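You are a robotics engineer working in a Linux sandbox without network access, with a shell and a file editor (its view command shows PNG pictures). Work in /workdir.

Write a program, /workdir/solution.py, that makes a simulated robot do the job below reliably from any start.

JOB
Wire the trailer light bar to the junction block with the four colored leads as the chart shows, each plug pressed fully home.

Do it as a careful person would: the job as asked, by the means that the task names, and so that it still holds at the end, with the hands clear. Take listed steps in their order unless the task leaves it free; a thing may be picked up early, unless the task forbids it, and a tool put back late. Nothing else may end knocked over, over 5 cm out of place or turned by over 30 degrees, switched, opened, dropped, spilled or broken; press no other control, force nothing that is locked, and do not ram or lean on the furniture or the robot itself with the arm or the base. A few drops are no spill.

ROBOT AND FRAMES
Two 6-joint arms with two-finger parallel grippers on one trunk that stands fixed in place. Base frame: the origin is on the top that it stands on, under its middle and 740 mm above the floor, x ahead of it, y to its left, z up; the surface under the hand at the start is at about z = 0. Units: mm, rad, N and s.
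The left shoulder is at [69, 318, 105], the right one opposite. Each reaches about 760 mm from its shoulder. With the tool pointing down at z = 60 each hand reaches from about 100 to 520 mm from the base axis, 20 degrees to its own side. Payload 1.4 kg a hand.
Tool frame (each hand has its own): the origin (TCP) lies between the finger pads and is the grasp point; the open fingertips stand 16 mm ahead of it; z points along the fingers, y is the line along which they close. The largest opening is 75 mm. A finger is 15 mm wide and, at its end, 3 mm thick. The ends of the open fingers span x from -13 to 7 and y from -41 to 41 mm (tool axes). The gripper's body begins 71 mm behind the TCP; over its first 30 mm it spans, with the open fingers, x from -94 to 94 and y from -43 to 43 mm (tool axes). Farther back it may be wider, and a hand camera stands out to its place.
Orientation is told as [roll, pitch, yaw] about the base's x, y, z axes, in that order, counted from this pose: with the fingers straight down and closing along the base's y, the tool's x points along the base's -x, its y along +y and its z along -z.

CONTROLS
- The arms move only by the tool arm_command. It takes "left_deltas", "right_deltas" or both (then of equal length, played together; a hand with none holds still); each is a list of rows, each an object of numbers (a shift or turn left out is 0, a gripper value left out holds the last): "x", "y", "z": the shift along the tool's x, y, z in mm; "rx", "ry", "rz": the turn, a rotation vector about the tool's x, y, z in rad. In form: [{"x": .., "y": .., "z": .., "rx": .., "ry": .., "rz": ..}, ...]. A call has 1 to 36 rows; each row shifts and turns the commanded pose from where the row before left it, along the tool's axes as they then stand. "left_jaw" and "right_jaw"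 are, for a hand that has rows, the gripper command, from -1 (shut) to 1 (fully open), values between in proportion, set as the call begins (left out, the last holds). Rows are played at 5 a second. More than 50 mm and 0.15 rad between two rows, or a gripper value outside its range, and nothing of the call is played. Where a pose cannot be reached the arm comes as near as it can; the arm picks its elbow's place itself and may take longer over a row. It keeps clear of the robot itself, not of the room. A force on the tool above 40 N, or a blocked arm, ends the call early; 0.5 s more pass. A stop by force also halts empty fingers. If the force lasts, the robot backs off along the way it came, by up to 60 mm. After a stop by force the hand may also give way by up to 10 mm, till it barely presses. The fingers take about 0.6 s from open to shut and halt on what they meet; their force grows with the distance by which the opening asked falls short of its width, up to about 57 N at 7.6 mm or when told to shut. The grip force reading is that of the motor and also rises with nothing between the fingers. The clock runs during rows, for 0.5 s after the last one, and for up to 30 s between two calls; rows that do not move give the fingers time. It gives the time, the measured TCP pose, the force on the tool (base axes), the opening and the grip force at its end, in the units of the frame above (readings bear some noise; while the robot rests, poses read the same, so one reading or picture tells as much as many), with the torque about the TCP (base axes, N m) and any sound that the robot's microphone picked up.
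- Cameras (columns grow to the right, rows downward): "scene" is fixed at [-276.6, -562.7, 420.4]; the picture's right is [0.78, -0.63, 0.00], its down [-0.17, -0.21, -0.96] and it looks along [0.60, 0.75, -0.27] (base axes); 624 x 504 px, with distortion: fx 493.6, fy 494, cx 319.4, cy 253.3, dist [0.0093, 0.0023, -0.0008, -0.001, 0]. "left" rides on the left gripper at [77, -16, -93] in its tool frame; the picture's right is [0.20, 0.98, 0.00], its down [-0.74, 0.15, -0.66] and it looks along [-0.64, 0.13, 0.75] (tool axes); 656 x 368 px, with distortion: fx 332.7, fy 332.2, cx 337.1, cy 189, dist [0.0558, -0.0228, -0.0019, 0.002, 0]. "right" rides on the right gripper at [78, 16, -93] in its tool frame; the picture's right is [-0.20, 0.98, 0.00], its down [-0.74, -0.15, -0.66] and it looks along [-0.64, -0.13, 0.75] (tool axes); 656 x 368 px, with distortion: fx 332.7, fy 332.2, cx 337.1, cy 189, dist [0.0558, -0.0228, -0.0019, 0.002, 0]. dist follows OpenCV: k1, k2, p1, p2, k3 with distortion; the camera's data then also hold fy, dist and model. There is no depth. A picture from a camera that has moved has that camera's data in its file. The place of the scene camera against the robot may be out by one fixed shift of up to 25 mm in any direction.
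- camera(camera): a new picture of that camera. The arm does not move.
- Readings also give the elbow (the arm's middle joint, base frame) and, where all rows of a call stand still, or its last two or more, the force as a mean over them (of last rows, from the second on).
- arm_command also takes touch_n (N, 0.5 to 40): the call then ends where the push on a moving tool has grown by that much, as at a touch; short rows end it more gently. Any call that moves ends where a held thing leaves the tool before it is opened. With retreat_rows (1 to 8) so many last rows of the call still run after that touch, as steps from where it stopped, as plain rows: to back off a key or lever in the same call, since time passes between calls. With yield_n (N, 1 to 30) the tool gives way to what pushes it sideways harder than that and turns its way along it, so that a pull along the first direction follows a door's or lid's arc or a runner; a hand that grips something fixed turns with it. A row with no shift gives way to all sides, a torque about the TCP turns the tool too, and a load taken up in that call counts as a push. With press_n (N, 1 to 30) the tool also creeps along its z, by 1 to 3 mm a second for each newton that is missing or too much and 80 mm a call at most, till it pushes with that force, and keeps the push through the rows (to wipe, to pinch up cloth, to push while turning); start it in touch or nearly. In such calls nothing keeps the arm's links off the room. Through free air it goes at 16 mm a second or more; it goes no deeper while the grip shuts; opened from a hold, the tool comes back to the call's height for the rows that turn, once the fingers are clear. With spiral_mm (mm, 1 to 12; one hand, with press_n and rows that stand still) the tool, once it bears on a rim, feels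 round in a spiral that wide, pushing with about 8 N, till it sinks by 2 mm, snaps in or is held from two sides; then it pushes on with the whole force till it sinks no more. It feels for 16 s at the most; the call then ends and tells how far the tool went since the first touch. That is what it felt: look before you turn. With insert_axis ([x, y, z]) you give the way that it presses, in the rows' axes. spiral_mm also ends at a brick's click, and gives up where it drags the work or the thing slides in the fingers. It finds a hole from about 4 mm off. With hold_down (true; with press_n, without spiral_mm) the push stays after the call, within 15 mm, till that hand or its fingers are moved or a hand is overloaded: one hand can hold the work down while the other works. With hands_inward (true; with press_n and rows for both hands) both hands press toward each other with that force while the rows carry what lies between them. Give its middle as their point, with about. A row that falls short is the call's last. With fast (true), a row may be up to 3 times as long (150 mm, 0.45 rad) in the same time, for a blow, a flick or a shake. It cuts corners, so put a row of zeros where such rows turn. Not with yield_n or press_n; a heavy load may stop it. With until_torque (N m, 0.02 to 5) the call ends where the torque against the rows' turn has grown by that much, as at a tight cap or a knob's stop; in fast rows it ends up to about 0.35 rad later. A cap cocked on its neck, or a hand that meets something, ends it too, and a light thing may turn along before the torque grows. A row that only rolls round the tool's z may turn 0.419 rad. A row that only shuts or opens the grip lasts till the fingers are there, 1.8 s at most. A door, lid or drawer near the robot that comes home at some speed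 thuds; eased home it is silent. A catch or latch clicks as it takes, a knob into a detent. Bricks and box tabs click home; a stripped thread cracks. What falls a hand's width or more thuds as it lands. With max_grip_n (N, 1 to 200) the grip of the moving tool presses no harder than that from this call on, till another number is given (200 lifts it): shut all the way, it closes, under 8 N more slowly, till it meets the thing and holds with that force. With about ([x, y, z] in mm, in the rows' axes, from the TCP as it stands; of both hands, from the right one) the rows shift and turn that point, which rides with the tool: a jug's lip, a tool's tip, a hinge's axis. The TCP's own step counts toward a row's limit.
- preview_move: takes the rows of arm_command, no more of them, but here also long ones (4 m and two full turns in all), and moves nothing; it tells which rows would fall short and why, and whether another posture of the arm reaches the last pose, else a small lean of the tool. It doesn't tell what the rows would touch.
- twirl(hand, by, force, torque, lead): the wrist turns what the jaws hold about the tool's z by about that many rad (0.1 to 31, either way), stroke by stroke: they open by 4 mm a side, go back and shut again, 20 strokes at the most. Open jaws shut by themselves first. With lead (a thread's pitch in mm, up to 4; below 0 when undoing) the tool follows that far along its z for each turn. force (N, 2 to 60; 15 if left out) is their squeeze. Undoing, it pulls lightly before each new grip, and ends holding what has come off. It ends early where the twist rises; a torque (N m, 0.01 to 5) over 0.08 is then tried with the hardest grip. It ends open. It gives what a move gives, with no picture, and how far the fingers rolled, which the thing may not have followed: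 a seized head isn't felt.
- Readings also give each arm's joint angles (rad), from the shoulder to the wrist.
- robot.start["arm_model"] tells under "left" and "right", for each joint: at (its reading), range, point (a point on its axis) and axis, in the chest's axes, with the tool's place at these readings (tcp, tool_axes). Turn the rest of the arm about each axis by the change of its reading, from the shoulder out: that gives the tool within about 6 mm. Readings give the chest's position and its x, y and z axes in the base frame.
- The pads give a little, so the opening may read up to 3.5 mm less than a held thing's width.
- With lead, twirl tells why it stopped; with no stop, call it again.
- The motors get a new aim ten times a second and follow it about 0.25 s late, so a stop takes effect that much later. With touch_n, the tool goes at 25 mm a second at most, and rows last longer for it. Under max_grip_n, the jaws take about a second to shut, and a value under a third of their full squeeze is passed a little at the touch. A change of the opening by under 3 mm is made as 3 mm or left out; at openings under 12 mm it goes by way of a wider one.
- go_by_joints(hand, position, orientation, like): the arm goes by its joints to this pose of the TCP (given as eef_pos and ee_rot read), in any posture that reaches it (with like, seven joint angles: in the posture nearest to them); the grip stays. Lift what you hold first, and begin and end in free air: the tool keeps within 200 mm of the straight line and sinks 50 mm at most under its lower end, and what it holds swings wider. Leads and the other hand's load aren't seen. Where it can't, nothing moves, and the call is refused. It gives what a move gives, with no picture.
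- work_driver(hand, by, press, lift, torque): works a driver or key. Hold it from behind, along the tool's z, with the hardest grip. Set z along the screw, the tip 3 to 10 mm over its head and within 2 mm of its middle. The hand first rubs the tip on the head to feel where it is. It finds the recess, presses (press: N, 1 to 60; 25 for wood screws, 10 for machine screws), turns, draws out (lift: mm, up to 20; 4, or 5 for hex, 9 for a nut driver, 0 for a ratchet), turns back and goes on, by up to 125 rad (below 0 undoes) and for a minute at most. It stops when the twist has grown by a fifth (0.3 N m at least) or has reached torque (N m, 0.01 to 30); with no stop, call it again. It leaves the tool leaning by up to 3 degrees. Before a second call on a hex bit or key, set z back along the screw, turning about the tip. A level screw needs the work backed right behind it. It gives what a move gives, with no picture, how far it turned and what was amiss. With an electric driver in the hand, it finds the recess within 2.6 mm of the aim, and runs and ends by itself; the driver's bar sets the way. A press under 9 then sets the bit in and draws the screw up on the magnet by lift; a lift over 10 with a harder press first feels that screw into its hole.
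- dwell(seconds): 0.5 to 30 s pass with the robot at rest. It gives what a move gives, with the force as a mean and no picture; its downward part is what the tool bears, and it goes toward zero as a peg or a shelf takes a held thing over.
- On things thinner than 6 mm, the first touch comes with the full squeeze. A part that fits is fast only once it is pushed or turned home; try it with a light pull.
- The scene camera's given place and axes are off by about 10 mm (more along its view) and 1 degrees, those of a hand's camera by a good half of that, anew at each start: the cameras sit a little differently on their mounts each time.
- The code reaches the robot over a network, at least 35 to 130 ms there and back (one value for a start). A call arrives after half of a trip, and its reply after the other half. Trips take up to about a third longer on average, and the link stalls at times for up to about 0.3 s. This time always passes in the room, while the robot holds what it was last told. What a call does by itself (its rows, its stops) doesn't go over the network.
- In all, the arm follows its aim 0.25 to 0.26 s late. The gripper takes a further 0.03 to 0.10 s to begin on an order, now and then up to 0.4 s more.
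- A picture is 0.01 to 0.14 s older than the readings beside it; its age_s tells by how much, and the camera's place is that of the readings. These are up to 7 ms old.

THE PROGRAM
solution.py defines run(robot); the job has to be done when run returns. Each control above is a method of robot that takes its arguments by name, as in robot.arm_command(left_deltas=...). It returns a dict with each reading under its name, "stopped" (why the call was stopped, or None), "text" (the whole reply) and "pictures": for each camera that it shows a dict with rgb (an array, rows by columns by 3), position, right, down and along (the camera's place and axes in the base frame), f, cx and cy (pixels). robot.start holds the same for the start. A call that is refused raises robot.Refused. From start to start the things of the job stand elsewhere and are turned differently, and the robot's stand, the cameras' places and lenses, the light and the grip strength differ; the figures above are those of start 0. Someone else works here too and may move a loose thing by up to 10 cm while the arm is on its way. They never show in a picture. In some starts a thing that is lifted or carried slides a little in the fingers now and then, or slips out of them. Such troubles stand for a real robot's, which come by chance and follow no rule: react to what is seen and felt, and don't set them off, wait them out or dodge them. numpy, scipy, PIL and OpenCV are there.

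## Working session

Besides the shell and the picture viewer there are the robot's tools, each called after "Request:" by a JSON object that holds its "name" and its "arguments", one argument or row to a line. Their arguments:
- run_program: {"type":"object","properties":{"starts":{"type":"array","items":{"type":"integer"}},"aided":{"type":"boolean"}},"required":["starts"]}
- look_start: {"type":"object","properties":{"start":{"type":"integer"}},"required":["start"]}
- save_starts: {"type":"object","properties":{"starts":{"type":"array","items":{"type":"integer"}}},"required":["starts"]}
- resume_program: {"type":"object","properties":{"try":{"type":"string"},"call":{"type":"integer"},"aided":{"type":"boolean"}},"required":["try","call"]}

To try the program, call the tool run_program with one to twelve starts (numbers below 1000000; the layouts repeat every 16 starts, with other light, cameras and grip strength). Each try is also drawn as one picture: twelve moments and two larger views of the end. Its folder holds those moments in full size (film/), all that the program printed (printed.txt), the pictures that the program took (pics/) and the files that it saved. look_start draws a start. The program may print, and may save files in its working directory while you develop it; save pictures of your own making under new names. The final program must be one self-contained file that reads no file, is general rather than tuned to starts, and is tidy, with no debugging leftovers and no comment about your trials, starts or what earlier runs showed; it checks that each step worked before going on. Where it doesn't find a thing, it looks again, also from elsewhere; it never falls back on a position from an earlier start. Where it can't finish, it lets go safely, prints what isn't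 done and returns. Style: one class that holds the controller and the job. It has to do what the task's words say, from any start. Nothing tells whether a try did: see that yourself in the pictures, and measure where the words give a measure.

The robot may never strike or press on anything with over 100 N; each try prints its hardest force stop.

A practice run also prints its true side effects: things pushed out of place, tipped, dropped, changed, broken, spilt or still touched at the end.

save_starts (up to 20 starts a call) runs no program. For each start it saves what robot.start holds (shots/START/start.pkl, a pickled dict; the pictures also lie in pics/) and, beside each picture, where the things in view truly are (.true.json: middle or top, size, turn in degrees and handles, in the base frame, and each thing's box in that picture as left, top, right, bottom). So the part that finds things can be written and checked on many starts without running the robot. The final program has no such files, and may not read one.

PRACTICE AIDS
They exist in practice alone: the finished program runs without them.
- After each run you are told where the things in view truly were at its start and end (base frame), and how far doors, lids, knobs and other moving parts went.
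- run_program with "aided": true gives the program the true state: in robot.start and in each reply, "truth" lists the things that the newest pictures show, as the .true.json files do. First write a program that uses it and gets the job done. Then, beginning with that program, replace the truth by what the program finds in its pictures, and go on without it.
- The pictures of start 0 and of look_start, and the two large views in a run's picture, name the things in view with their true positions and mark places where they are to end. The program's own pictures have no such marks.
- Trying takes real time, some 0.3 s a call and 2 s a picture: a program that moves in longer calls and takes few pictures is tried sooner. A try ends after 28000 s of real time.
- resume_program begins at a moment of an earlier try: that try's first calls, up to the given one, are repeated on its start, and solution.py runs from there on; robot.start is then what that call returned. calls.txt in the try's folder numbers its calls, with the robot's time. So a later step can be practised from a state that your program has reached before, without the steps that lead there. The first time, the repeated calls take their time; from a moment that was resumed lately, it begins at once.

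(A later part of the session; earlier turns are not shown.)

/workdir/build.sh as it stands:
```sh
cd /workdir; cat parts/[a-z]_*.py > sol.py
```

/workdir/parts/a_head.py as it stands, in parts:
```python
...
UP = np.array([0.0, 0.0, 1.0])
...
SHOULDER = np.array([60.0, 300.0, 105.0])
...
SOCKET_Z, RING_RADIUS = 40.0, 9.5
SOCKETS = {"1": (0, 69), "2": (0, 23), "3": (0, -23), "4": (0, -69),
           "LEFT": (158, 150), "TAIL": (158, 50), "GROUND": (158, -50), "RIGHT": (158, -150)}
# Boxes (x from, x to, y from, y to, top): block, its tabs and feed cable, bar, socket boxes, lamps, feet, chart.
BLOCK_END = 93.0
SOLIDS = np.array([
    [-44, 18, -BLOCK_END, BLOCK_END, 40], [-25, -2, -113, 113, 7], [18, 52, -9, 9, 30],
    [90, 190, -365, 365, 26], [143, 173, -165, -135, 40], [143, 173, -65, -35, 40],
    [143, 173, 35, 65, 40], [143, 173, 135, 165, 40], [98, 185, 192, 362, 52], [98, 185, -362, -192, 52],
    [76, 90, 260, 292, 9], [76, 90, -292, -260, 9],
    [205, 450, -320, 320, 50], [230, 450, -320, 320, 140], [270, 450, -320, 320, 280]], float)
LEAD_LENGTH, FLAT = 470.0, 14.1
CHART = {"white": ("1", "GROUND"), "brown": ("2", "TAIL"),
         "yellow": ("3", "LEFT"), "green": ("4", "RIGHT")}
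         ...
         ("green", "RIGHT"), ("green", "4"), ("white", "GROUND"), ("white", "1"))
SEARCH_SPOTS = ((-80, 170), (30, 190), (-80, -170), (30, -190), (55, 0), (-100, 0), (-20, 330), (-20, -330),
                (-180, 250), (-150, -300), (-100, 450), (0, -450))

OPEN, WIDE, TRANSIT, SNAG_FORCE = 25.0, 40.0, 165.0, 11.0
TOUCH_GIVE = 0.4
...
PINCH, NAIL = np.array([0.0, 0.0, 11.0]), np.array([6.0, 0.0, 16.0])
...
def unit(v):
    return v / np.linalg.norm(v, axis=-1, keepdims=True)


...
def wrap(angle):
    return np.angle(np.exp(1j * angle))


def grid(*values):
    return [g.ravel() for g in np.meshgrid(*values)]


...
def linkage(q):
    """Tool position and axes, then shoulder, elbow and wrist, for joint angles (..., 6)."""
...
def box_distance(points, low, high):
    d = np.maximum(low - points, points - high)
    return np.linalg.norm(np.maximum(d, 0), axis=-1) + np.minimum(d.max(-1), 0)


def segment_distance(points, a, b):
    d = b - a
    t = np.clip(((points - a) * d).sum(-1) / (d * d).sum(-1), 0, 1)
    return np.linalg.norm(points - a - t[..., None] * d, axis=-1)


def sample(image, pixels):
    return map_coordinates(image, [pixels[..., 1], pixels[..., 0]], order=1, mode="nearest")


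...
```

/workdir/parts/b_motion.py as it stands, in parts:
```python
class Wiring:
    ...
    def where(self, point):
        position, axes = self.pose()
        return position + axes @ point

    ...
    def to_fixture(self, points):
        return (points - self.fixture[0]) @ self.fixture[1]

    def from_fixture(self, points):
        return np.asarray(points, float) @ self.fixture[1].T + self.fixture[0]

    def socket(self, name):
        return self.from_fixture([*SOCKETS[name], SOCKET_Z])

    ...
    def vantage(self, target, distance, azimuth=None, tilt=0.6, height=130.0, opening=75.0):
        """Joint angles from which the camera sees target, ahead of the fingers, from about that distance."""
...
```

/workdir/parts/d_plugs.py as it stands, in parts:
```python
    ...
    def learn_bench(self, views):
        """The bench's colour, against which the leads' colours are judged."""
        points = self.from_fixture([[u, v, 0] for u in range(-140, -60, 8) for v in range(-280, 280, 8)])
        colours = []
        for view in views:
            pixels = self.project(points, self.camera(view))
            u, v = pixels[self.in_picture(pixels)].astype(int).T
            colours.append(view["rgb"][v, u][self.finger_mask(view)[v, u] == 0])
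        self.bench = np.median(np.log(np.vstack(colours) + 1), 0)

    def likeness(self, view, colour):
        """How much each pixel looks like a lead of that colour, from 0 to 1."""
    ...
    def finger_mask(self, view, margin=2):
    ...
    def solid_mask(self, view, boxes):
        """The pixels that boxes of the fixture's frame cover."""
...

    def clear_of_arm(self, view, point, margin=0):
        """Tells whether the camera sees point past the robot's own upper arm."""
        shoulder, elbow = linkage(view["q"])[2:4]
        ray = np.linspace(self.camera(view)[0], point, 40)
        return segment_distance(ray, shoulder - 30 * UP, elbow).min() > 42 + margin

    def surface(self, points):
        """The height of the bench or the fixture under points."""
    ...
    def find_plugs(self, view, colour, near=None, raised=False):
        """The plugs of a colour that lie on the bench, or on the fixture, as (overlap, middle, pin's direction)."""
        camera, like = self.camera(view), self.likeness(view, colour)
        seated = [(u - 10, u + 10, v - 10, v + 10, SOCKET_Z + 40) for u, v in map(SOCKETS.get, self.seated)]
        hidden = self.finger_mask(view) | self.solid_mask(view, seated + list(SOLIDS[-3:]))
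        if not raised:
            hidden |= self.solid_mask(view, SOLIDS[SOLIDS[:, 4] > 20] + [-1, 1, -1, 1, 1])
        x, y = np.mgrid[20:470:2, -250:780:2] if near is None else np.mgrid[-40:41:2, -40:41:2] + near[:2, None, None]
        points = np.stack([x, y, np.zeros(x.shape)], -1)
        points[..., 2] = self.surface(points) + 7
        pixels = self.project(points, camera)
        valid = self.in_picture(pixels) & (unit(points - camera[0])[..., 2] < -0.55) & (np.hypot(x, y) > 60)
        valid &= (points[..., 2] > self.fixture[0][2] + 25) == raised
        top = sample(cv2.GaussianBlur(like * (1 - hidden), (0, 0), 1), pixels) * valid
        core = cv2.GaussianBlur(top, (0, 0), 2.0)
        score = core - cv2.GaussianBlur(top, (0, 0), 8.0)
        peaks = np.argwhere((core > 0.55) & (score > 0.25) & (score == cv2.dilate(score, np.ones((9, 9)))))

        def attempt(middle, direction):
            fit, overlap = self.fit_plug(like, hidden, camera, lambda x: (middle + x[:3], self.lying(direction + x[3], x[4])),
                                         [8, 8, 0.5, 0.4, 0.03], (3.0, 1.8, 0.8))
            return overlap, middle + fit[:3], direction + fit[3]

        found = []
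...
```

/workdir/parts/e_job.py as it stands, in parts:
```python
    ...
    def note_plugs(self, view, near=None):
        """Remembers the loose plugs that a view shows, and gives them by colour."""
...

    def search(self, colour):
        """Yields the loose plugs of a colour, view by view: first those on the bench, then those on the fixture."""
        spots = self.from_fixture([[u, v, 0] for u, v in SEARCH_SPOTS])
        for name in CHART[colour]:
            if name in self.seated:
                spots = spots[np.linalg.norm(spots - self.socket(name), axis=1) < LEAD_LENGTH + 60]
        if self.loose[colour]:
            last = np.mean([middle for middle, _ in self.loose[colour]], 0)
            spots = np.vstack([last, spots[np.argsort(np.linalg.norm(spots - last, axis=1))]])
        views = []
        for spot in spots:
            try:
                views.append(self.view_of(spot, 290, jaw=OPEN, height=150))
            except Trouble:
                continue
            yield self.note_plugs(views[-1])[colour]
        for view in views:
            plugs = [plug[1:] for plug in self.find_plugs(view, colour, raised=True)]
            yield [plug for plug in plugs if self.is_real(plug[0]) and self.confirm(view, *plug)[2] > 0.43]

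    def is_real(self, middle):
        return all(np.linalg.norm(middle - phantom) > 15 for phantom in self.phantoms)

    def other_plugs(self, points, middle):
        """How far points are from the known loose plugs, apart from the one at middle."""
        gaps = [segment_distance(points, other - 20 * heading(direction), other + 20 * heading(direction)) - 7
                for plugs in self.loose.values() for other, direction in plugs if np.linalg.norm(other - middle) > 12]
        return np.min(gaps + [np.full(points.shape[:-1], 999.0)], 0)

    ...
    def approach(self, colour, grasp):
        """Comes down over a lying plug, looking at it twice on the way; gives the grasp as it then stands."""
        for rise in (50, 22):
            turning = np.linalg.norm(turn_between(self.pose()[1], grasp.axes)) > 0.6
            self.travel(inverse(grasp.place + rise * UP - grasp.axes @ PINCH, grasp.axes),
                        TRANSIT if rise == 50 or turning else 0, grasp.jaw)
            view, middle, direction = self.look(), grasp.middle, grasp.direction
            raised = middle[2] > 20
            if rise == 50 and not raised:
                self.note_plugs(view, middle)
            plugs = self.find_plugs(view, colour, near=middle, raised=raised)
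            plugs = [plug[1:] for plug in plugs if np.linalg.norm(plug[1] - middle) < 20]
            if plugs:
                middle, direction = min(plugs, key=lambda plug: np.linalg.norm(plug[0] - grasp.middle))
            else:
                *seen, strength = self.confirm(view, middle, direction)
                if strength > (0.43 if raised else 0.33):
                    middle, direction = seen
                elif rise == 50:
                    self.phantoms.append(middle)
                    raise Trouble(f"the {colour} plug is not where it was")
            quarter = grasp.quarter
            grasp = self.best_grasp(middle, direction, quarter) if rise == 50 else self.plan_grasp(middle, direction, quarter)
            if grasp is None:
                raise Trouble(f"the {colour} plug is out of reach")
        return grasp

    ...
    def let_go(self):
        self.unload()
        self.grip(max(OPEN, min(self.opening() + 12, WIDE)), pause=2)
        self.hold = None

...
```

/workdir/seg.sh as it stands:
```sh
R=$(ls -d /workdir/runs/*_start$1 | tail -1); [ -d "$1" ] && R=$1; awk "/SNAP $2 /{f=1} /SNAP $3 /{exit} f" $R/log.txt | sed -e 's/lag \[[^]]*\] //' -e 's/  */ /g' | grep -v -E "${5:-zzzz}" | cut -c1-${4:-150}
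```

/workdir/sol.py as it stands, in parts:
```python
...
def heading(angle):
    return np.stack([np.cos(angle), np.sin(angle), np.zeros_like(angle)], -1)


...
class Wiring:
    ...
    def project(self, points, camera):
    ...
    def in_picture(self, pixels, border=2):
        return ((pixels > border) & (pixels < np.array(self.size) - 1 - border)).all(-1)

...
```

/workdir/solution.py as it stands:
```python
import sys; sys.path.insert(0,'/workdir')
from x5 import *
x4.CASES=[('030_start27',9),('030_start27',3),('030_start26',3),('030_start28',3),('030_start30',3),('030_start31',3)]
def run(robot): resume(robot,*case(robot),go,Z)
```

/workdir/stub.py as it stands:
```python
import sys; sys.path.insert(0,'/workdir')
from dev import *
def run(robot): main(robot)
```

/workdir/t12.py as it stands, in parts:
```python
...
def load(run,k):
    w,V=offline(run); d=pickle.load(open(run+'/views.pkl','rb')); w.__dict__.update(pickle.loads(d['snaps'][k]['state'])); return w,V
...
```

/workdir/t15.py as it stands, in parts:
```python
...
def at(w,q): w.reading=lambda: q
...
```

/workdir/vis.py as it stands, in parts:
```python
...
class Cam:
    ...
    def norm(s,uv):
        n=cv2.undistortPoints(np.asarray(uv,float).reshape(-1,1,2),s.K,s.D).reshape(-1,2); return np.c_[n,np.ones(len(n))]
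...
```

View /workdir/tmp/m.png

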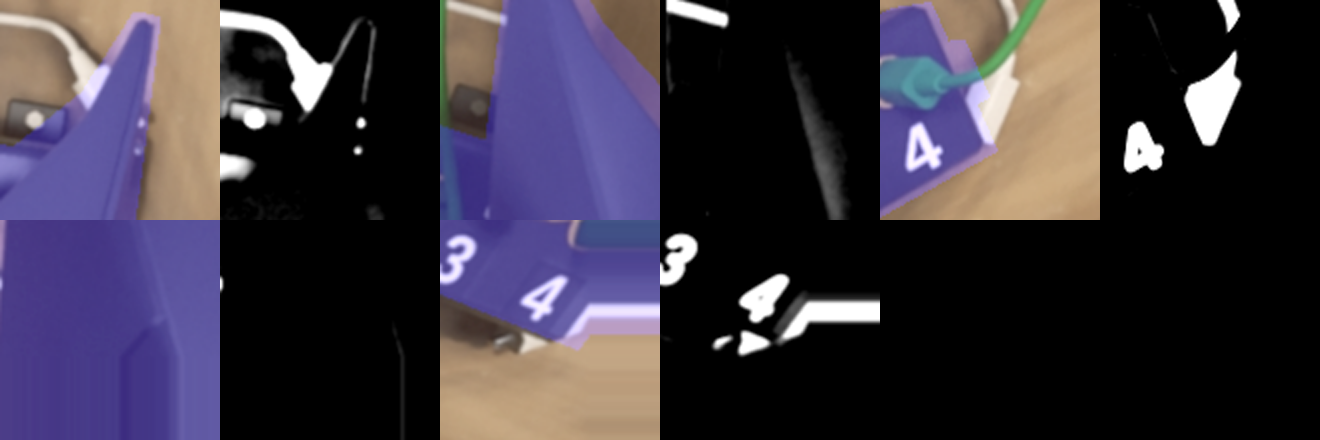

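```bash
cd /workdir && python - <<'E'
s=open('parts/d_plugs.py').read()
s=s.replace('''    def clear_of_arm(self, view, point, margin=0):
        """Tells whether the camera sees point past the robot's own upper arm."""
        shoulder, elbow = linkage(view["q"])[2:4]
        ray = np.linspace(self.camera(view)[0], point, 40)
        return segment_distance(ray, shoulder - 30 * UP, elbow).min() > 42 + margin
''','''    def hiding_mask(self, view, raised):
        """The pixels in which no loose plug is sought, be it on the bench or raised on the fixture."""
        seated = [(u - 10, u + 10, v - 10, v + 10, SOCKET_Z + 40) for u, v in map(SOCKETS.get, self.seated)]
        solids = SOLIDS[-3:] if raised else SOLIDS[SOLIDS[:, 4] > 8] + [-1, 1, -1, 1, 1]
        return self.finger_mask(view) | self.solid_mask(view, seated + list(solids))

    def clear_of_arm(self, view, points, margin=0):
        """Tells whether the camera sees points past the robot's own upper arm."""
        shoulder, elbow = linkage(view["q"])[2:4]
        rays = np.linspace(self.camera(view)[0], points, 40)
        return segment_distance(rays, shoulder - 30 * UP, elbow).min(0) > 42 + margin

    def shows(self, view, points):
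        """Tells at which points a view would show a plug well."""
        camera = self.camera(view)
        pixels = self.project(points, camera)
        masks = [sample(cv2.dilate(self.hiding_mask(view, raised), np.ones((17, 17))), pixels) for raised in (0, 1)]
        return (self.in_picture(pixels, 20) & (np.where(points[:, 2] > 25, masks[1], masks[0]) == 0)
                & (unit(points - camera[0])[:, 2] < -0.7) & self.clear_of_arm(view, points, 10))
''')
s=s.replace('''        camera, like = self.camera(view), self.likeness(view, colour)
        seated = [(u - 10, u + 10, v - 10, v + 10, SOCKET_Z + 40) for u, v in map(SOCKETS.get, self.seated)]
        hidden = self.finger_mask(view) | self.solid_mask(view, seated + list(SOLIDS[-3:]))
        if not raised:
            hidden |= self.solid_mask(view, SOLIDS[SOLIDS[:, 4] > 20] + [-1, 1, -1, 1, 1])
''','''        camera, like, hidden = self.camera(view), self.likeness(view, colour), self.hiding_mask(view, raised)
''')
s=s.replace('''        valid &= (points[..., 2] > self.fixture[0][2] + 25) == raised
''','''        valid &= (points[..., 2] > self.fixture[0][2] + 25) == raised
        if colour == "white":
            valid &= self.to_fixture(points)[..., 0] < BAR_FRONT - 4
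''')
open('parts/d_plugs.py','w').write(s)
s=open('parts/a_head.py').read()
s=s.replace('BLOCK_END = 93.0','BLOCK_END, BAR_FRONT = 93.0, 90.0').replace('[90, 190, -365, 365, 26]','[BAR_FRONT, 190, -365, 365, 26]')
s=s.replace('[76, 90, 260, 292, 9], [76, 90, -292, -260, 9]','[75, 90, 257, 287, 9], [75, 90, -287, -257, 9]')
i=s.index('SEARCH_SPOTS'); j=s.index('OPEN, WIDE')
s=s[:i]+'\n'+s[j:]
open('parts/a_head.py','w').write(s)
s=open('parts/e_job.py').read()
i=s.index('    def search('); j=s.index('        for view in views:\n            plugs = [plug[1:] for plug in self.find_plugs(view, colour, raised=True)]')
s=s[:i]+'''    def search(self, colour):
        """Yields the loose plugs of a colour, view by view: first those on the bench, then those on the fixture.

        Each view is aimed where a plug is likeliest to lie, given what the views before it have shown.
        """
        u, v = grid(np.arange(-240, 181, 15), np.arange(-480, 481, 15))
        spots = self.from_fixture(np.c_[u, v, np.zeros(len(u))])
        spots[:, 2] = self.surface(spots) + 7
        known = [middle for middle, _ in self.loose[colour]]
        odds = np.exp(-(u / 170) ** 2 - (v / 350) ** 2) * np.where(spots[:, 2] > 25, 0.3, 1)
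        for middle in known:
            odds *= 1 + 30 * np.exp(-((spots - middle) ** 2).sum(1) / 90 ** 2)
        for name in CHART[colour]:
            if name in self.seated:
                odds *= np.linalg.norm(spots - self.socket(name), axis=1) < LEAD_LENGTH
        odds *= box_distance(spots - SHOULDER * [1, 1, 0], np.array([-34, -103, -50]), np.array([34, 103, 99])) > 0
        nearness = np.exp(-((u[:, None] - u) ** 2 + (v[:, None] - v) ** 2) / 50 ** 2)
        views = []
        for count in range(16):
            k = (odds * (nearness @ odds)).argmax()
            odds *= 1 - 0.7 * nearness[k] ** 3
            try:
                views.append(self.view_of(np.mean(known, 0) if known and not count else spots[k], 290, jaw=OPEN, height=150))
            except Trouble:
                continue
            yield self.note_plugs(views[-1])[colour]
            odds[self.shows(views[-1], spots)] *= 0.08
'''+s[j:]
s=s.replace('''        except Trouble:
            pass
        self.let_go()
''','''        except Trouble:
            pass
        if self.hold is not None:
            self.loose[colour].append((self.where(PINCH) * [1, 1, 0] + 7 * UP, 0.0))
        self.let_go()
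''')
s=s.replace('''            plugs = [plug[1:] for plug in plugs if np.linalg.norm(plug[1] - middle) < 20]
''','''            plugs = [(place, way) for overlap, place, way in plugs if np.linalg.norm(place - middle) < 20
                     and (overlap > 0.8 or abs(wrap(way - direction)) < 0.5)]
''')
open('parts/e_job.py','w').write(s)
E
sh build.sh; cat > t19.py <<'E'
from t15 import *
import time
w,V=load('runs/030_start28',35); w.opening=lambda:25.
for known in ([(w.from_fixture([-14,-148,7]),0.)],[]):
  w.loose['white']=known; seen=[]
  def view_of(t,d,jaw=None,**o):
    q=w.vantage(np.asarray(t,float),d,**o); at(w,q-w.offset); v=dict(q=q-w.offset,opening=25.,rgb=V[0]['rgb']*0+100); seen.append((w.to_fixture(t).round(),v)); return v
  w.view_of=view_of; w.note_plugs=lambda v:{'white':[]}
  t=time.time(); list(w.search('white')); print(time.time()-t,[s[0][:2].astype(int).tolist() for s in seen])
  u,v=np.meshgrid(np.arange(-240,181,5),np.arange(-480,481,5)); P=w.from_fixture(np.c_[u.ravel(),v.ravel(),0*u.ravel()]); P[:,2]=w.surface(P)+7
  cnt=sum(w.shows(s[1],P).astype(int) for s in seen).reshape(u.shape)
  im=np.clip(cnt*60+(cnt>0)*60,0,255).astype(np.uint8); im=cv2.cvtColor(im,cv2.COLOR_GRAY2BGR); im[...,2]=np.where(P[:,2].reshape(u.shape)>25,160,im[...,2])
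  cv2.imwrite(f'tmp/c{len(known)}.png',cv2.resize(im.transpose(1,0,2)[::-1,::-1].copy(),None,fx=3,fy=3,interpolation=0))
cv2.imwrite('tmp/m.png',np.hstack([cv2.imread('tmp/c1.png'),cv2.imread('tmp/c0.png')]))
E
python t19.py
```

```text
54.46158957481384 [[-14, -148], [-45, -120], [30, -90], [-45, -75], [30, -60], [-45, -45], [90, -135], [-45, -90], [90, -90], [30, -15], [90, -195], [-45, -15], [0, -75], [90, -165], [90, -45], [75, -255]]
57.07387447357178 [[0, -120], [0, 120], [-75, 60], [30, -15], [15, -240], [-45, 0], [-45, -60], [60, -195], [60, 0], [-105, 225], [90, -45], [0, -360], [90, 45], [-45, 45], [90, -105], [30, 15]]
```

View /workdir/tmp/m.png

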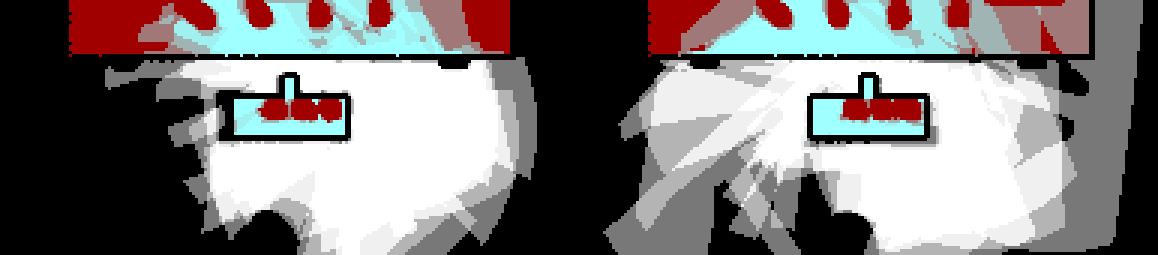

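```bash
cd /workdir && python - <<'E'
s=open('parts/e_job.py').read()
s=s.replace('''        odds *= box_distance(spots - SHOULDER * [1, 1, 0], np.array([-34, -103, -50]), np.array([34, 103, 99])) > 0
''','''        odds *= box_distance(spots - SHOULDER * [1, 1, 0], np.array([-34, -103, -50]), np.array([34, 103, 99])) > 7
        for step in 8 * heading(np.arange(8) * np.pi / 4):
            odds *= abs(self.surface(spots + step) + 7 - spots[:, 2]) < 10
        for name in self.seated:
            odds *= np.linalg.norm(spots - self.socket(name), axis=1) > 25
''')
open('parts/e_job.py','w').write(s)
s=open('parts/d_plugs.py').read()
s=s.replace('np.ones((17, 17))','np.ones((11, 11))')
open('parts/d_plugs.py','w').write(s)
E
sh build.sh; sed -i "s/w.note_plugs=lambda v:{'white':\[\]}/w.note_plugs=lambda v:{'white':[]}; w.find_plugs=lambda *a,**k:[]/" t19.py; python t19.py
```

```text
1.8860411643981934 [[-14, -148], [-60, -135], [30, -90], [-75, -105], [-90, -195], [-105, -90], [15, 135], [60, 0], [-30, 210], [75, -255], [-105, 135], [75, -285], [30, -420], [75, 255], [-150, 165], [-60, 255]]
1.8510823249816895 [[0, 135], [0, -150], [-75, 90], [60, -15], [15, -270], [75, 60], [-90, 225], [60, -240], [-45, -105], [-15, -375], [75, 120], [-135, 120], [-135, 255], [75, 255], [30, -360], [75, -285]]
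```

View /workdir/tmp/m.png

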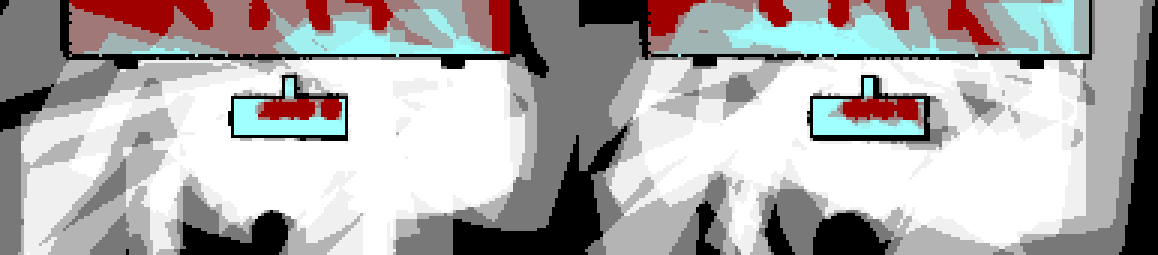

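```bash
cd /workdir && for s in 26 28 30; do echo == $s; grep -B7 -A3 "force on" runs/030_start$s/log.txt | sed -e 's/lag \[[^]]*\] //' -e 's/  */ /g' | cut -c1-220; done
```

```text
== 26
 . 4 probe<probe t 1009.6 p [403.7 178.6 74.4] F [2.2, 0.9, 2.2] o 13.0 54.9 
 . 2 probe<probe t 1010.6 p [403.5 178.5 74. ] F [1.0, 0.8, 7.1] o 13.0 55.7 
 PROBE h -0.4 off 1.5 0.5 F 7.1
 . 2 rise<insert t 1011.6 p [401.2 179.1 80.3] F [0.3, -0.4, -1.2] o 13.0 54.6 
 . 4 probe<probe t 1013.0 p [410.5 182.7 77.7] F [0.5, -0.1, -0.3] o 13.0 54.4 
 . 5 probe<probe t 1014.6 p [410.2 181.9 70.9] F [0.4, 0.5, 5.7] o 13.0 55.4 
 PROBE h -3.4 off 0.0 -0.2 F 5.7
 . 8 push<press t 1016.6 p [409.8 181. 64.2] F [0.7, 0.0, 1.4] o 13.0 55.0 ['heard: snap', 'stopped in row 8 (left hand): the force on the tool passed its limit at 40 N (the readings are from after the stop); the command
 . 1 unload<press t 1017.4 p [409.8 181.2 64.3] F [-0.3, 0.7, 0.2] o 13.0 55.3 
 PRESS True heard: snap depth -10.1
 . 1 grip<insert t 1018.7 p [410. 181.8 64.5] F [-1.2, -1.2, 0.3] o 25.1 0.0 
== 28
 . 5 probe<probe t 430.8 p [402.3 125.6 82. ] F [2.1, -0.1, 1.4] o 13.0 54.0 
 . 4 probe<probe t 432.2 p [402. 125. 77.7] F [1.3, 0.7, 5.5] o 13.0 54.0 
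 PROBE h -0.5 off -0.3 0.3 F 5.5
 . 2 rise<insert t 433.2 p [400.6 125.5 82.6] F [-0.9, -0.6, -0.9] o 13.0 54.0 
 . 4 probe<probe t 434.5 p [410. 127.1 81.6] F [1.6, -2.1, 1.4] o 13.0 54.2 
 . 5 probe<probe t 436.1 p [409.3 128. 74.7] F [0.9, 0.1, 5.8] o 13.0 54.7 
 PROBE h -3.3 off -0.0 -0.4 F 5.8
 . 8 push<press t 438.5 p [408.9 127.4 68.3] F [0.2, 0.6, 2.3] o 13.0 54.2 ['heard: snap', 'stopped in row 8 (left hand): the force on the tool passed its limit at 40 N (the readings are from after the stop); the command
 . 1 unload<press t 439.3 p [408.7 127. 68.3] F [0.3, -0.2, 0.3] o 13.0 53.9 
 PRESS True heard: snap depth -9.7
 . 1 grip<insert t 440.6 p [408.6 127.6 68.2] F [-0.1, 0.8, -0.4] o 25.0 0.2 
== 30
 . 1 grip<close_on t 120.0 p [306.4 338.6 22.2] F [-0.9, 0.0, -0.5] o 16.3 14.7 
 . 7 push<close_on t 122.5 p [306.1 342.9 16. ] F [0.2, 0.7, 16.8] o 15.4 15.0 
 . 3 unload<close_on t 123.7 p [305.5 340.9 17.3] F [0.5, 0.3, -0.1] o 15.2 14.7 
 . 1 grip<close_on t 125.1 p [305.5 340.9 17.2] F [0.4, 0.8, -0.3] o 15.2 14.5 
 . 1 grip<close_on t 126.3 p [305.5 341. 17.3] F [0.3, -0.1, -1.9] o 25.2 0.0 
 . 4 close_on<close_on t 127.7 p [306.8 337.2 24.2] F [-0.8, 0.1, -1.4] o 25.2 0.1 
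 . 1 grip<close_on t 130.1 p [307.7 336.9 24.8] F [-0.1, 0.7, -0.3] o 16.2 14.0 
 . 7 push<close_on t 132.4 p [305.4 339.1 18. ] F [-0.1, -0.3, 0.1] o 13.8 11.2 ['stopped in row 7 (left hand): the force on the tool passed its limit at 40 N (the readings are from after the stop); the commanded pose is
 . 1 unload<close_on t 133.2 p [306.8 339.8 17.7] F [0.2, -0.6, 0.4] o 13.6 10.2 
 . 1 grip<close_on t 134.6 p [306.8 339.8 17.7] F [-0.2, -0.5, -0.5] o 13.6 10.7 
SQUARED 13 13.6
```

```bash
cd /workdir && cp stub.py solution.py && sh build.sh && cp -r parts tmp/parts_039
```

```text
(no output)
```

Request:
{"name": "run_program", "arguments": {
  "starts": [16,17,18,19,20,21,25,28],
  "aided": true
}}

```text
start 16: the program ran to its end; ended at 643 s after 383 calls; force stops 0; side effects: none; picture: runs/039_start16/film.png
truly, at the start (base frame, mm): white lamp lead middle [232.0, 11.0, 3.0]; white bullet plug middle [145.0, 112.0, 7.0], turned -167.0 degrees; white bullet plug middle [181.0, 134.0, 7.0], turned 55.0 degrees; brown lamp lead middle [98.0, 521.0, 3.0]; yellow lamp lead middle [272.0, 593.0, 3.0]; yellow bullet plug middle [257.0, 461.0, 7.0], turned 129.0 degrees; yellow bullet plug middle [298.0, 463.0, 7.0], turned 156.0 degrees; green lamp lead middle [304.0, 3.0, 6.0]; green bullet plug middle [256.0, 124.0, 7.0], turned -158.0 degrees; green bullet plug middle [297.0, 134.0, 7.0], turned 143.0 degrees
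truly, at the end (base frame, mm): white lamp lead middle [338.0, 263.0, 155.0]; white bullet plug middle [416.0, 220.0, 54.0], turned -50.0 degrees; white bullet plug middle [259.0, 339.0, 55.0], turned -120.0 degrees; brown lamp lead middle [378.0, 245.0, 76.0]; brown bullet plug middle [416.0, 320.0, 54.0], turned 131.0 degrees; brown bullet plug middle [258.0, 293.0, 54.0], turned -135.0 degrees; yellow lamp lead middle [306.0, 387.0, 67.0]; yellow bullet plug middle [258.0, 247.0, 54.0], turned -144.0 degrees; yellow bullet plug middle [416.0, 420.0, 54.0], turned -113.0 degrees; green lamp lead middle [332.0, 89.0, 59.0]; green bullet plug middle [258.0, 201.0, 55.0], turned -64.0 degrees; green bullet plug middle [416.0, 120.0, 54.0], turned -65.0 degrees

start 17: the program ran to its end; ended at 567 s after 337 calls; force stops 0; side effects: none; picture: runs/039_start17/film.png
truly, at the start (base frame, mm): white lamp lead middle [191.0, -41.0, 4.0]; white bullet plug middle [145.0, 84.0, 7.0], turned 14.0 degrees; white bullet plug middle [187.0, 91.0, 7.0], turned 18.0 degrees; brown lamp lead middle [132.0, 559.0, 3.0]; brown bullet plug middle [186.0, 438.0, 7.0], turned -176.0 degrees; brown bullet plug middle [221.0, 461.0, 7.0], turned 75.0 degrees; yellow lamp lead middle [287.0, 560.0, 3.0]; yellow bullet plug middle [264.0, 429.0, 7.0], turned 126.0 degrees; yellow bullet plug middle [306.0, 429.0, 7.0], turned 152.0 degrees; green lamp lead middle [258.0, -29.0, 3.0]
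truly, at the end (base frame, mm): white lamp lead middle [351.0, 205.0, 90.0]; white bullet plug middle [416.0, 220.0, 54.0], turned -56.0 degrees; white bullet plug middle [258.0, 339.0, 54.0], turned -125.0 degrees; brown lamp lead middle [373.0, 376.0, 85.0]; brown bullet plug middle [258.0, 293.0, 54.0], turned -129.0 degrees; brown bullet plug middle [416.0, 320.0, 54.0], turned -125.0 degrees; yellow lamp lead middle [306.0, 383.0, 59.0]; yellow bullet plug middle [258.0, 247.0, 54.0], turned -139.0 degrees; yellow bullet plug middle [416.0, 420.0, 54.0], turned -108.0 degrees; green lamp lead middle [337.0, 108.0, 89.0]; green bullet plug middle [258.0, 201.0, 54.0], turned -64.0 degrees; green bullet plug middle [416.0, 120.0, 54.0], turned -70.0 degrees

start 18: the program ran to its end; ended at 719 s after 440 calls; force stops 0; side effects: none; picture: runs/039_start18/film.png
truly, at the start (base frame, mm): white lamp lead middle [119.0, -33.0, 3.0]; white bullet plug middle [174.0, 88.0, 7.0], turned 128.0 degrees; white bullet plug middle [209.0, 65.0, 7.0], turned -3.0 degrees; brown lamp lead middle [144.0, 520.0, 3.0]; brown bullet plug middle [211.0, 406.0, 7.0], turned 63.0 degrees; yellow lamp lead middle [307.0, 572.0, 3.0]; yellow bullet plug middle [275.0, 446.0, 7.0], turned 90.0 degrees; yellow bullet plug middle [316.0, 438.0, 7.0], turned 94.0 degrees; green lamp lead middle [305.0, -40.0, 3.0]; green bullet plug middle [261.0, 85.0, 7.0], turned 172.0 degrees; green bullet plug middle [302.0, 93.0, 7.0], turned 42.0 degrees
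truly, at the end (base frame, mm): white lamp lead middle [362.0, 213.0, 87.0]; white bullet plug middle [416.0, 219.0, 55.0], turned -56.0 degrees; white bullet plug middle [258.0, 339.0, 54.0], turned -36.0 degrees; brown lamp lead middle [341.0, 373.0, 80.0]; brown bullet plug middle [258.0, 293.0, 55.0], turned -135.0 degrees; brown bullet plug middle [416.0, 320.0, 54.0], turned -10.0 degrees; yellow lamp lead middle [299.0, 384.0, 55.0]; yellow bullet plug middle [258.0, 248.0, 55.0], turned -139.0 degrees; yellow bullet plug middle [416.0, 420.0, 55.0], turned -103.0 degrees; green lamp lead middle [304.0, 90.0, 53.0]; green bullet plug middle [258.0, 201.0, 54.0], turned -66.0 degrees; green bullet plug middle [416.0, 120.0, 54.0], turned -71.0 degrees

start 19: the program ran to its end; ended at 593 s after 379 calls; force stops 0; side effects: none; picture: runs/039_start19/film.png
truly, at the start (base frame, mm): white lamp lead middle [221.0, -33.0, 3.0]; white bullet plug middle [184.0, 94.0, 7.0], turned -19.0 degrees; brown lamp lead middle [198.0, 581.0, 3.0]; brown bullet plug middle [125.0, 471.0, 7.0], turned 127.0 degrees; brown bullet plug middle [163.0, 453.0, 7.0], turned 18.0 degrees; yellow lamp lead middle [300.0, 572.0, 3.0]; yellow bullet plug middle [263.0, 445.0, 7.0], turned 120.0 degrees; yellow bullet plug middle [305.0, 439.0, 7.0], turned 146.0 degrees; green lamp lead middle [306.0, -49.0, 15.0]; green bullet plug middle [286.0, 78.0, 7.0], turned -170.0 degrees; green bullet plug middle [314.0, 82.0, 7.0], turned 178.0 degrees; light bar chart middle [583.0, 305.0, 133.0], turned -96.0 degrees
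truly, at the end (base frame, mm): white lamp lead middle [349.0, 204.0, 88.0]; white bullet plug middle [416.0, 220.0, 54.0], turned -51.0 degrees; white bullet plug middle [258.0, 338.0, 55.0], turned -160.0 degrees; brown lamp lead middle [350.0, 375.0, 75.0]; brown bullet plug middle [416.0, 320.0, 54.0], turned -124.0 degrees; brown bullet plug middle [258.0, 293.0, 54.0], turned -135.0 degrees; yellow lamp lead middle [304.0, 387.0, 68.0]; yellow bullet plug middle [258.0, 247.0, 54.0], turned -145.0 degrees; yellow bullet plug middle [416.0, 420.0, 54.0], turned -109.0 degrees; green lamp lead middle [335.0, 108.0, 79.0]; green bullet plug middle [258.0, 201.0, 54.0], turned -65.0 degrees; green bullet plug middle [416.0, 120.0, 54.0], turned -156.0 degrees; light bar chart middle [583.0, 305.0, 133.0], turned -96.0 degrees

start 20: the program ran to its end; ended at 1081 s after 617 calls; force stops 0; side effects: none; picture: runs/039_start20/film.png
truly, at the start (base frame, mm): white lamp lead middle [166.0, 38.0, 3.0]; white bullet plug middle [141.0, 168.0, 7.0], turned 164.0 degrees; white bullet plug middle [183.0, 169.0, 7.0], turned 33.0 degrees; brown lamp lead middle [249.0, 545.0, 3.0]; brown bullet plug middle [173.0, 441.0, 7.0], turned 173.0 degrees; brown bullet plug middle [207.0, 416.0, 7.0], turned 135.0 degrees; yellow lamp lead middle [309.0, 556.0, 4.0]; yellow bullet plug middle [292.0, 423.0, 7.0], turned -1.0 degrees; yellow bullet plug middle [335.0, 427.0, 7.0], turned 5.0 degrees; green lamp lead middle [313.0, -14.0, 3.0]; green bullet plug middle [290.0, 113.0, 7.0], turned 121.0 degrees; green bullet plug middle [332.0, 119.0, 7.0], turned 70.0 degrees
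truly, at the end (base frame, mm): white lamp lead middle [316.0, 229.0, 103.0]; white bullet plug middle [416.0, 220.0, 54.0], turned -52.0 degrees; white bullet plug middle [258.0, 339.0, 54.0], turned -35.0 degrees; brown lamp lead middle [367.0, 344.0, 84.0]; brown bullet plug middle [258.0, 293.0, 54.0], turned -135.0 degrees; brown bullet plug middle [416.0, 320.0, 54.0], turned 5.0 degrees; yellow lamp lead middle [378.0, 302.0, 100.0]; yellow bullet plug middle [416.0, 420.0, 54.0], turned -109.0 degrees; yellow bullet plug middle [258.0, 247.0, 54.0], turned -60.0 degrees; green lamp lead middle [323.0, 102.0, 63.0]; green bullet plug middle [258.0, 201.0, 54.0], turned 84.0 degrees; green bullet plug middle [416.0, 120.0, 54.0], turned -66.0 degrees

start 21: the program ran to its end; ended at 639 s after 378 calls; force stops 0; side effects: none; picture: runs/039_start21/film.png
truly, at the start (base frame, mm): white lamp lead middle [120.0, 7.0, 3.0]; white bullet plug middle [157.0, 134.0, 7.0], turned 24.0 degrees; brown lamp lead middle [96.0, 572.0, 3.0]; brown bullet plug middle [99.0, 439.0, 7.0], turned 161.0 degrees; brown bullet plug middle [141.0, 447.0, 7.0], turned 53.0 degrees; yellow lamp lead middle [300.0, 553.0, 3.0]; yellow bullet plug middle [276.0, 423.0, 7.0], turned 125.0 degrees; yellow bullet plug middle [318.0, 422.0, 7.0], turned 152.0 degrees; green lamp lead middle [265.0, -27.0, 3.0]; green bullet plug middle [284.0, 104.0, 7.0], turned 144.0 degrees; green bullet plug middle [324.0, 91.0, 7.0], turned 13.0 degrees; light bar chart middle [583.0, 257.0, 133.0], turned -94.0 degrees
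truly, at the end (base frame, mm): white lamp lead middle [324.0, 208.0, 96.0]; white bullet plug middle [416.0, 220.0, 54.0], turned -56.0 degrees; white bullet plug middle [258.0, 339.0, 54.0], turned -125.0 degrees; brown lamp lead middle [368.0, 349.0, 71.0]; brown bullet plug middle [258.0, 293.0, 54.0], turned -134.0 degrees; brown bullet plug middle [416.0, 320.0, 54.0], turned -35.0 degrees; yellow lamp lead middle [305.0, 385.0, 65.0]; yellow bullet plug middle [258.0, 247.0, 54.0], turned -145.0 degrees; yellow bullet plug middle [416.0, 420.0, 54.0], turned -109.0 degrees; green lamp lead middle [306.0, 150.0, 96.0]; green bullet plug middle [258.0, 201.0, 54.0], turned -65.0 degrees; green bullet plug middle [416.0, 120.0, 55.0], turned -66.0 degrees; light bar chart middle [583.0, 257.0, 133.0], turned -94.0 degrees

start 25: the program ran to its end; ended at 1982 s after 801 calls; force stops 0; side effects: none; picture: runs/039_start25/film.png
truly, at the start (base frame, mm): white lamp lead middle [168.0, -25.0, 5.0]; white bullet plug middle [95.0, 92.0, 7.0], turned -163.0 degrees; white bullet plug middle [134.0, 95.0, 7.0], turned -137.0 degrees; brown lamp lead middle [224.0, 547.0, 3.0]; brown bullet plug middle [186.0, 417.0, 7.0], turned 73.0 degrees; brown bullet plug middle [214.0, 420.0, 7.0], turned -138.0 degrees; yellow lamp lead middle [271.0, 528.0, 3.0]; yellow bullet plug middle [290.0, 391.0, 7.0], turned -173.0 degrees; yellow bullet plug middle [327.0, 416.0, 7.0], turned -169.0 degrees; green lamp lead middle [193.0, -48.0, 3.0]; green bullet plug middle [218.0, 86.0, 7.0], turned 130.0 degrees; light bar chart middle [586.0, 347.0, 133.0], turned -92.0 degrees
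truly, at the end (base frame, mm): white lamp lead middle [328.0, 172.0, 92.0]; white bullet plug middle [416.0, 170.0, 55.0], turned -146.0 degrees; white bullet plug middle [259.0, 288.0, 55.0], turned -45.0 degrees; brown lamp lead middle [242.0, 304.0, 43.0]; brown bullet plug middle [118.0, 334.0, 7.0], turned 82.0 degrees; brown bullet plug middle [120.0, 300.0, 11.0], turned 160.0 degrees; yellow lamp lead middle [321.0, 310.0, 74.0]; yellow bullet plug middle [416.0, 370.0, 55.0], turned -109.0 degrees; yellow bullet plug middle [258.0, 197.0, 54.0], turned -150.0 degrees; green lamp lead middle [311.0, 87.0, 101.0]; green bullet plug middle [416.0, 70.0, 55.0], turned -66.0 degrees; green bullet plug middle [258.0, 151.0, 54.0], turned -155.0 degrees; light bar chart middle [586.0, 347.0, 133.0], turned -92.0 degrees
Not done: the brown plug is not in socket 2.
Not done: the brown plug is not in socket TAIL.

start 28: the program ran to its end; ended at 569 s after 335 calls; force stops 0; side effects: none; picture: runs/039_start28/film.png
truly, at the start (base frame, mm): white lamp lead middle [188.0, 25.0, 3.0]; white bullet plug middle [125.0, 141.0, 7.0], turned -179.0 degrees; white bullet plug middle [165.0, 155.0, 7.0], turned 50.0 degrees; brown lamp lead middle [207.0, 509.0, 3.0]; brown bullet plug middle [136.0, 397.0, 7.0], turned 127.0 degrees; brown bullet plug middle [174.0, 380.0, 7.0], turned 19.0 degrees; yellow lamp lead middle [293.0, 541.0, 3.0]; yellow bullet plug middle [275.0, 410.0, 7.0], turned 128.0 degrees; yellow bullet plug middle [317.0, 411.0, 7.0], turned 155.0 degrees; green lamp lead middle [304.0, -65.0, 3.0]; green bullet plug middle [285.0, 64.0, 7.0], turned 115.0 degrees; green bullet plug middle [327.0, 68.0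, 7.0], turned 73.0 degrees
truly, at the end (base frame, mm): white lamp lead middle [354.0, 207.0, 92.0]; white bullet plug middle [416.0, 220.0, 54.0], turned -51.0 degrees; white bullet plug middle [258.0, 339.0, 54.0], turned -115.0 degrees; brown lamp lead middle [367.0, 352.0, 72.0]; brown bullet plug middle [258.0, 293.0, 54.0], turned -134.0 degrees; brown bullet plug middle [416.0, 320.0, 54.0], turned -39.0 degrees; yellow lamp lead middle [305.0, 385.0, 64.0]; yellow bullet plug middle [258.0, 248.0, 55.0], turned -149.0 degrees; yellow bullet plug middle [416.0, 420.0, 55.0], turned -108.0 degrees; green lamp lead middle [338.0, 110.0, 84.0]; green bullet plug middle [258.0, 201.0, 54.0], turned -64.0 degrees; green bullet plug middle [416.0, 120.0, 55.0], turned -65.0 degrees
```

```bash
cd /workdir; python sm.py 16 17 18 19 20 21 28 | grep -v -E "^#[0-9]+ \w+ \w+: v[0-9]+ pick\([^)]*\)( sq[0-9]+>[0-9.]+)? piv OK$|^real|^#[0-9]+ :"; python sm.py 25 | head -30
```

```text
== 039_start16
#9 brown TAIL: v25 pick(-143,114 198d a61) [reach] [reach] !the hand did not get down to the brown plug
   x 1
#23 white 1: v56 pick(-54,-115 160d a70) sq8>0.0 !was missed
RESULT 8 8 1:w55/3 2:b54/0 3:y54/1 4:g55/2 GROUND:w54/0 LEFT:y54/0 RIGHT:g54/0 TAIL:b54/0 t 636.5
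== 039_start17
#9 brown TAIL: v25 pick(25,112 206d a79) !the hand did not get down to the brown plug
#10 brown TAIL: v28 pick(23,103 169d a90) piv!0 piv OK
RESULT 8 8 1:w54/0 2:b54/1 3:y54/0 4:g54/1 GROUND:w54/1 LEFT:y54/0 RIGHT:g54/0 TAIL:b54/0 t 562.3
== 039_start18
#3 yellow 3: v13 pick(38,97 243d a79) sq15>15.1 !does not sit well in the fingers laid[ -0 160 9] 240
#11 brown TAIL: v29 pick(-67,93 196d a90) q1 laid[-100 120 9] 200
#13 brown TAIL: v32 pick(-93,118 184d a61) !a lead caught on the way
#16 brown TAIL: v36 pick(-75,107 179d a61) !does not sit well in the fingers laid[-120 60 9] 240
#30 white 1: v66 pick(57,-108 154d a90) q2 sq15>13.7 laid[ 20 -220 9] 220
RESULT 8 8 1:w54/1 2:b55/1 3:y55/2 4:g54/0 GROUND:w55/2 LEFT:y55/0 RIGHT:g54/0 TAIL:b54/0 t 712.8
== 039_start19
#21 white 1: v50 pick(-69,-136 180d a61) piv fail OK
RESULT 8 8 1:w55/3 2:b54/1 3:y54/1 4:g54/0 GROUND:w54/1 LEFT:y54/1 RIGHT:g54/0 TAIL:b54/1 t 590.1
== 039_start20
#3 yellow 3: v13 pick(82,154 266d a116) q3 laid[ 40 140 9] 260
#11 brown TAIL: v29 pick(-65,102 179d a90) q2 laid[-100 160 9] 160
#13 brown TAIL: v32 pick(-102,158 162d a70) !in the fingers is not brown laid[-140 200 9] 140
#15 brown TAIL: v36 pick(-139,199 154d a61) piv fail OK
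#19 green RIGHT: v43 pick(31,-160 99d a70) sq15>14.6 !does not sit well in the fingers laid[ -20 -160 9] 80
#24 green 4: v53 pick(-8,-130 134d a79) sq15>14.4 [stop:left] !slipped out
#32 white 1: v69 pick(-63,-93 147d a90) !a lead caught on the way
#33 white 1: v71 pick(-63,-92 146d a116) q1 laid[-100 -60 9] 120
#35 white 1: v74 pick(-100,-62 147d a61) !the hand did not get down to the white plug
#36 white 1: v77 pick(-99,-62 148d a90) sq15>14.4 [stop:left] !slipped out
#38 white 1: v81 pick(-45,-125 144d a61) sq15>14.6 !does not sit well in the fingers laid[-100 -140 9] 160
RESULT 8 8 1:w54/0 2:b54/1 3:y54/1 4:g54/1 GROUND:w54/0 LEFT:y54/0 RIGHT:g54/1 TAIL:b54/1 t 1075.0
== 039_start21
#3 yellow 3: v13 pick(42,116 246d a79) sq15>15.2 !does not sit well in the fingers laid[ 20 160 9] 260
#11 brown TAIL: v29 pick(-114,135 355d a61) !in the fingers is not brown laid[-160 180 9] 160
#25 white 1: v57 pick(-51,-127 169d a61) piv!0 piv OK
RESULT 8 8 1:w54/2 2:b54/0 3:y54/1 4:g54/0 GROUND:w54/1 LEFT:y54/0 RIGHT:g55/0 TAIL:b54/0 t 634.5
== 039_start28
#9 brown TAIL: v25 pick(-73,92 195d a79) q2 [reach] [reach] laid[-120 160 9] 120
RESULT 8 8 1:w54/0 2:b54/0 3:y55/2 4:g54/0 GROUND:w54/0 LEFT:y55/0 RIGHT:g55/2 TAIL:b54/2 t 563.5
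== 039_start25
#0 yellow LEFT: v7 pick(31,173 281d a61) piv OK
#3 yellow 3: v13 pick(81,92 76d a116) q3 !was missed
#4 yellow 3: v16 pick(82,91 270d a116) q3 laid[ 40 140 9] 280
#6 yellow 3: v19 pick(43,136 252d a61) piv OK
#9 brown 2: v25 pick(-113,112 171d a61) [reach] sq8>3.5 !was missed
#10 brown 2: v29 pick(-138,111 178d a61) !is not where it was
#11 brown 2: v46 pick(129,223,58 144d a90) !is not where it was
#12 brown 2: !none found
#13 brown 2: v68 pick(-138,109 181d a61) sq8>13.4 [stop:left] !slipped out
#14 brown 2: v71 pick(-142,115 182d a61) !is out of reach
#15 brown 2: v73 pick(-143,114 182d a61) !is not where it was
#16 brown 2: v90 pick(119,229,58 136d a90) !is not where it was
#17 brown 2: v107 pick(136,215,58 167d a90) !is not where it was
#18 brown 2: !none found
#19 green RIGHT: v125 pick(-41,-135 68d a61) piv OK
#22 green 4: v133 pick(64,-86 101d a70) piv OK
#25 white GROUND: v139 pick(-139,-183 169d a116) !the hand did not get down to the white plug
#26 white GROUND: v142 pick(-143,-183 161d a116) !the hand did not get down to the white plug
#27 white GROUND: v145 pick(-141,-183 172d a90) q3 laid[-120 -240 9] 180
#29 white GROUND: v148 pick(-124,-229 197d a61) piv OK
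#32 white 1: v155 pick(-20,-132 161d a70) piv OK
#35 :
RESULT 6 6 1:w55/4 3:y54/1 4:g54/0 GROUND:w55/1 LEFT:y55/0 RIGHT:g55/0 t 1329.6
#36 brown 2: v165 pick(-143,113 182d a61) !is not where it was
#37 brown 2: !none found
#38 brown 2: v184 pick(-141,113 182d a61) !is not where it was
#39 brown 2: v194 pick(-22,101 175d a90) !is not where it was
#40 brown 2: v211 pick(129,225,58 122d a70) !is not where it was
#41 brown 2: !none found
```

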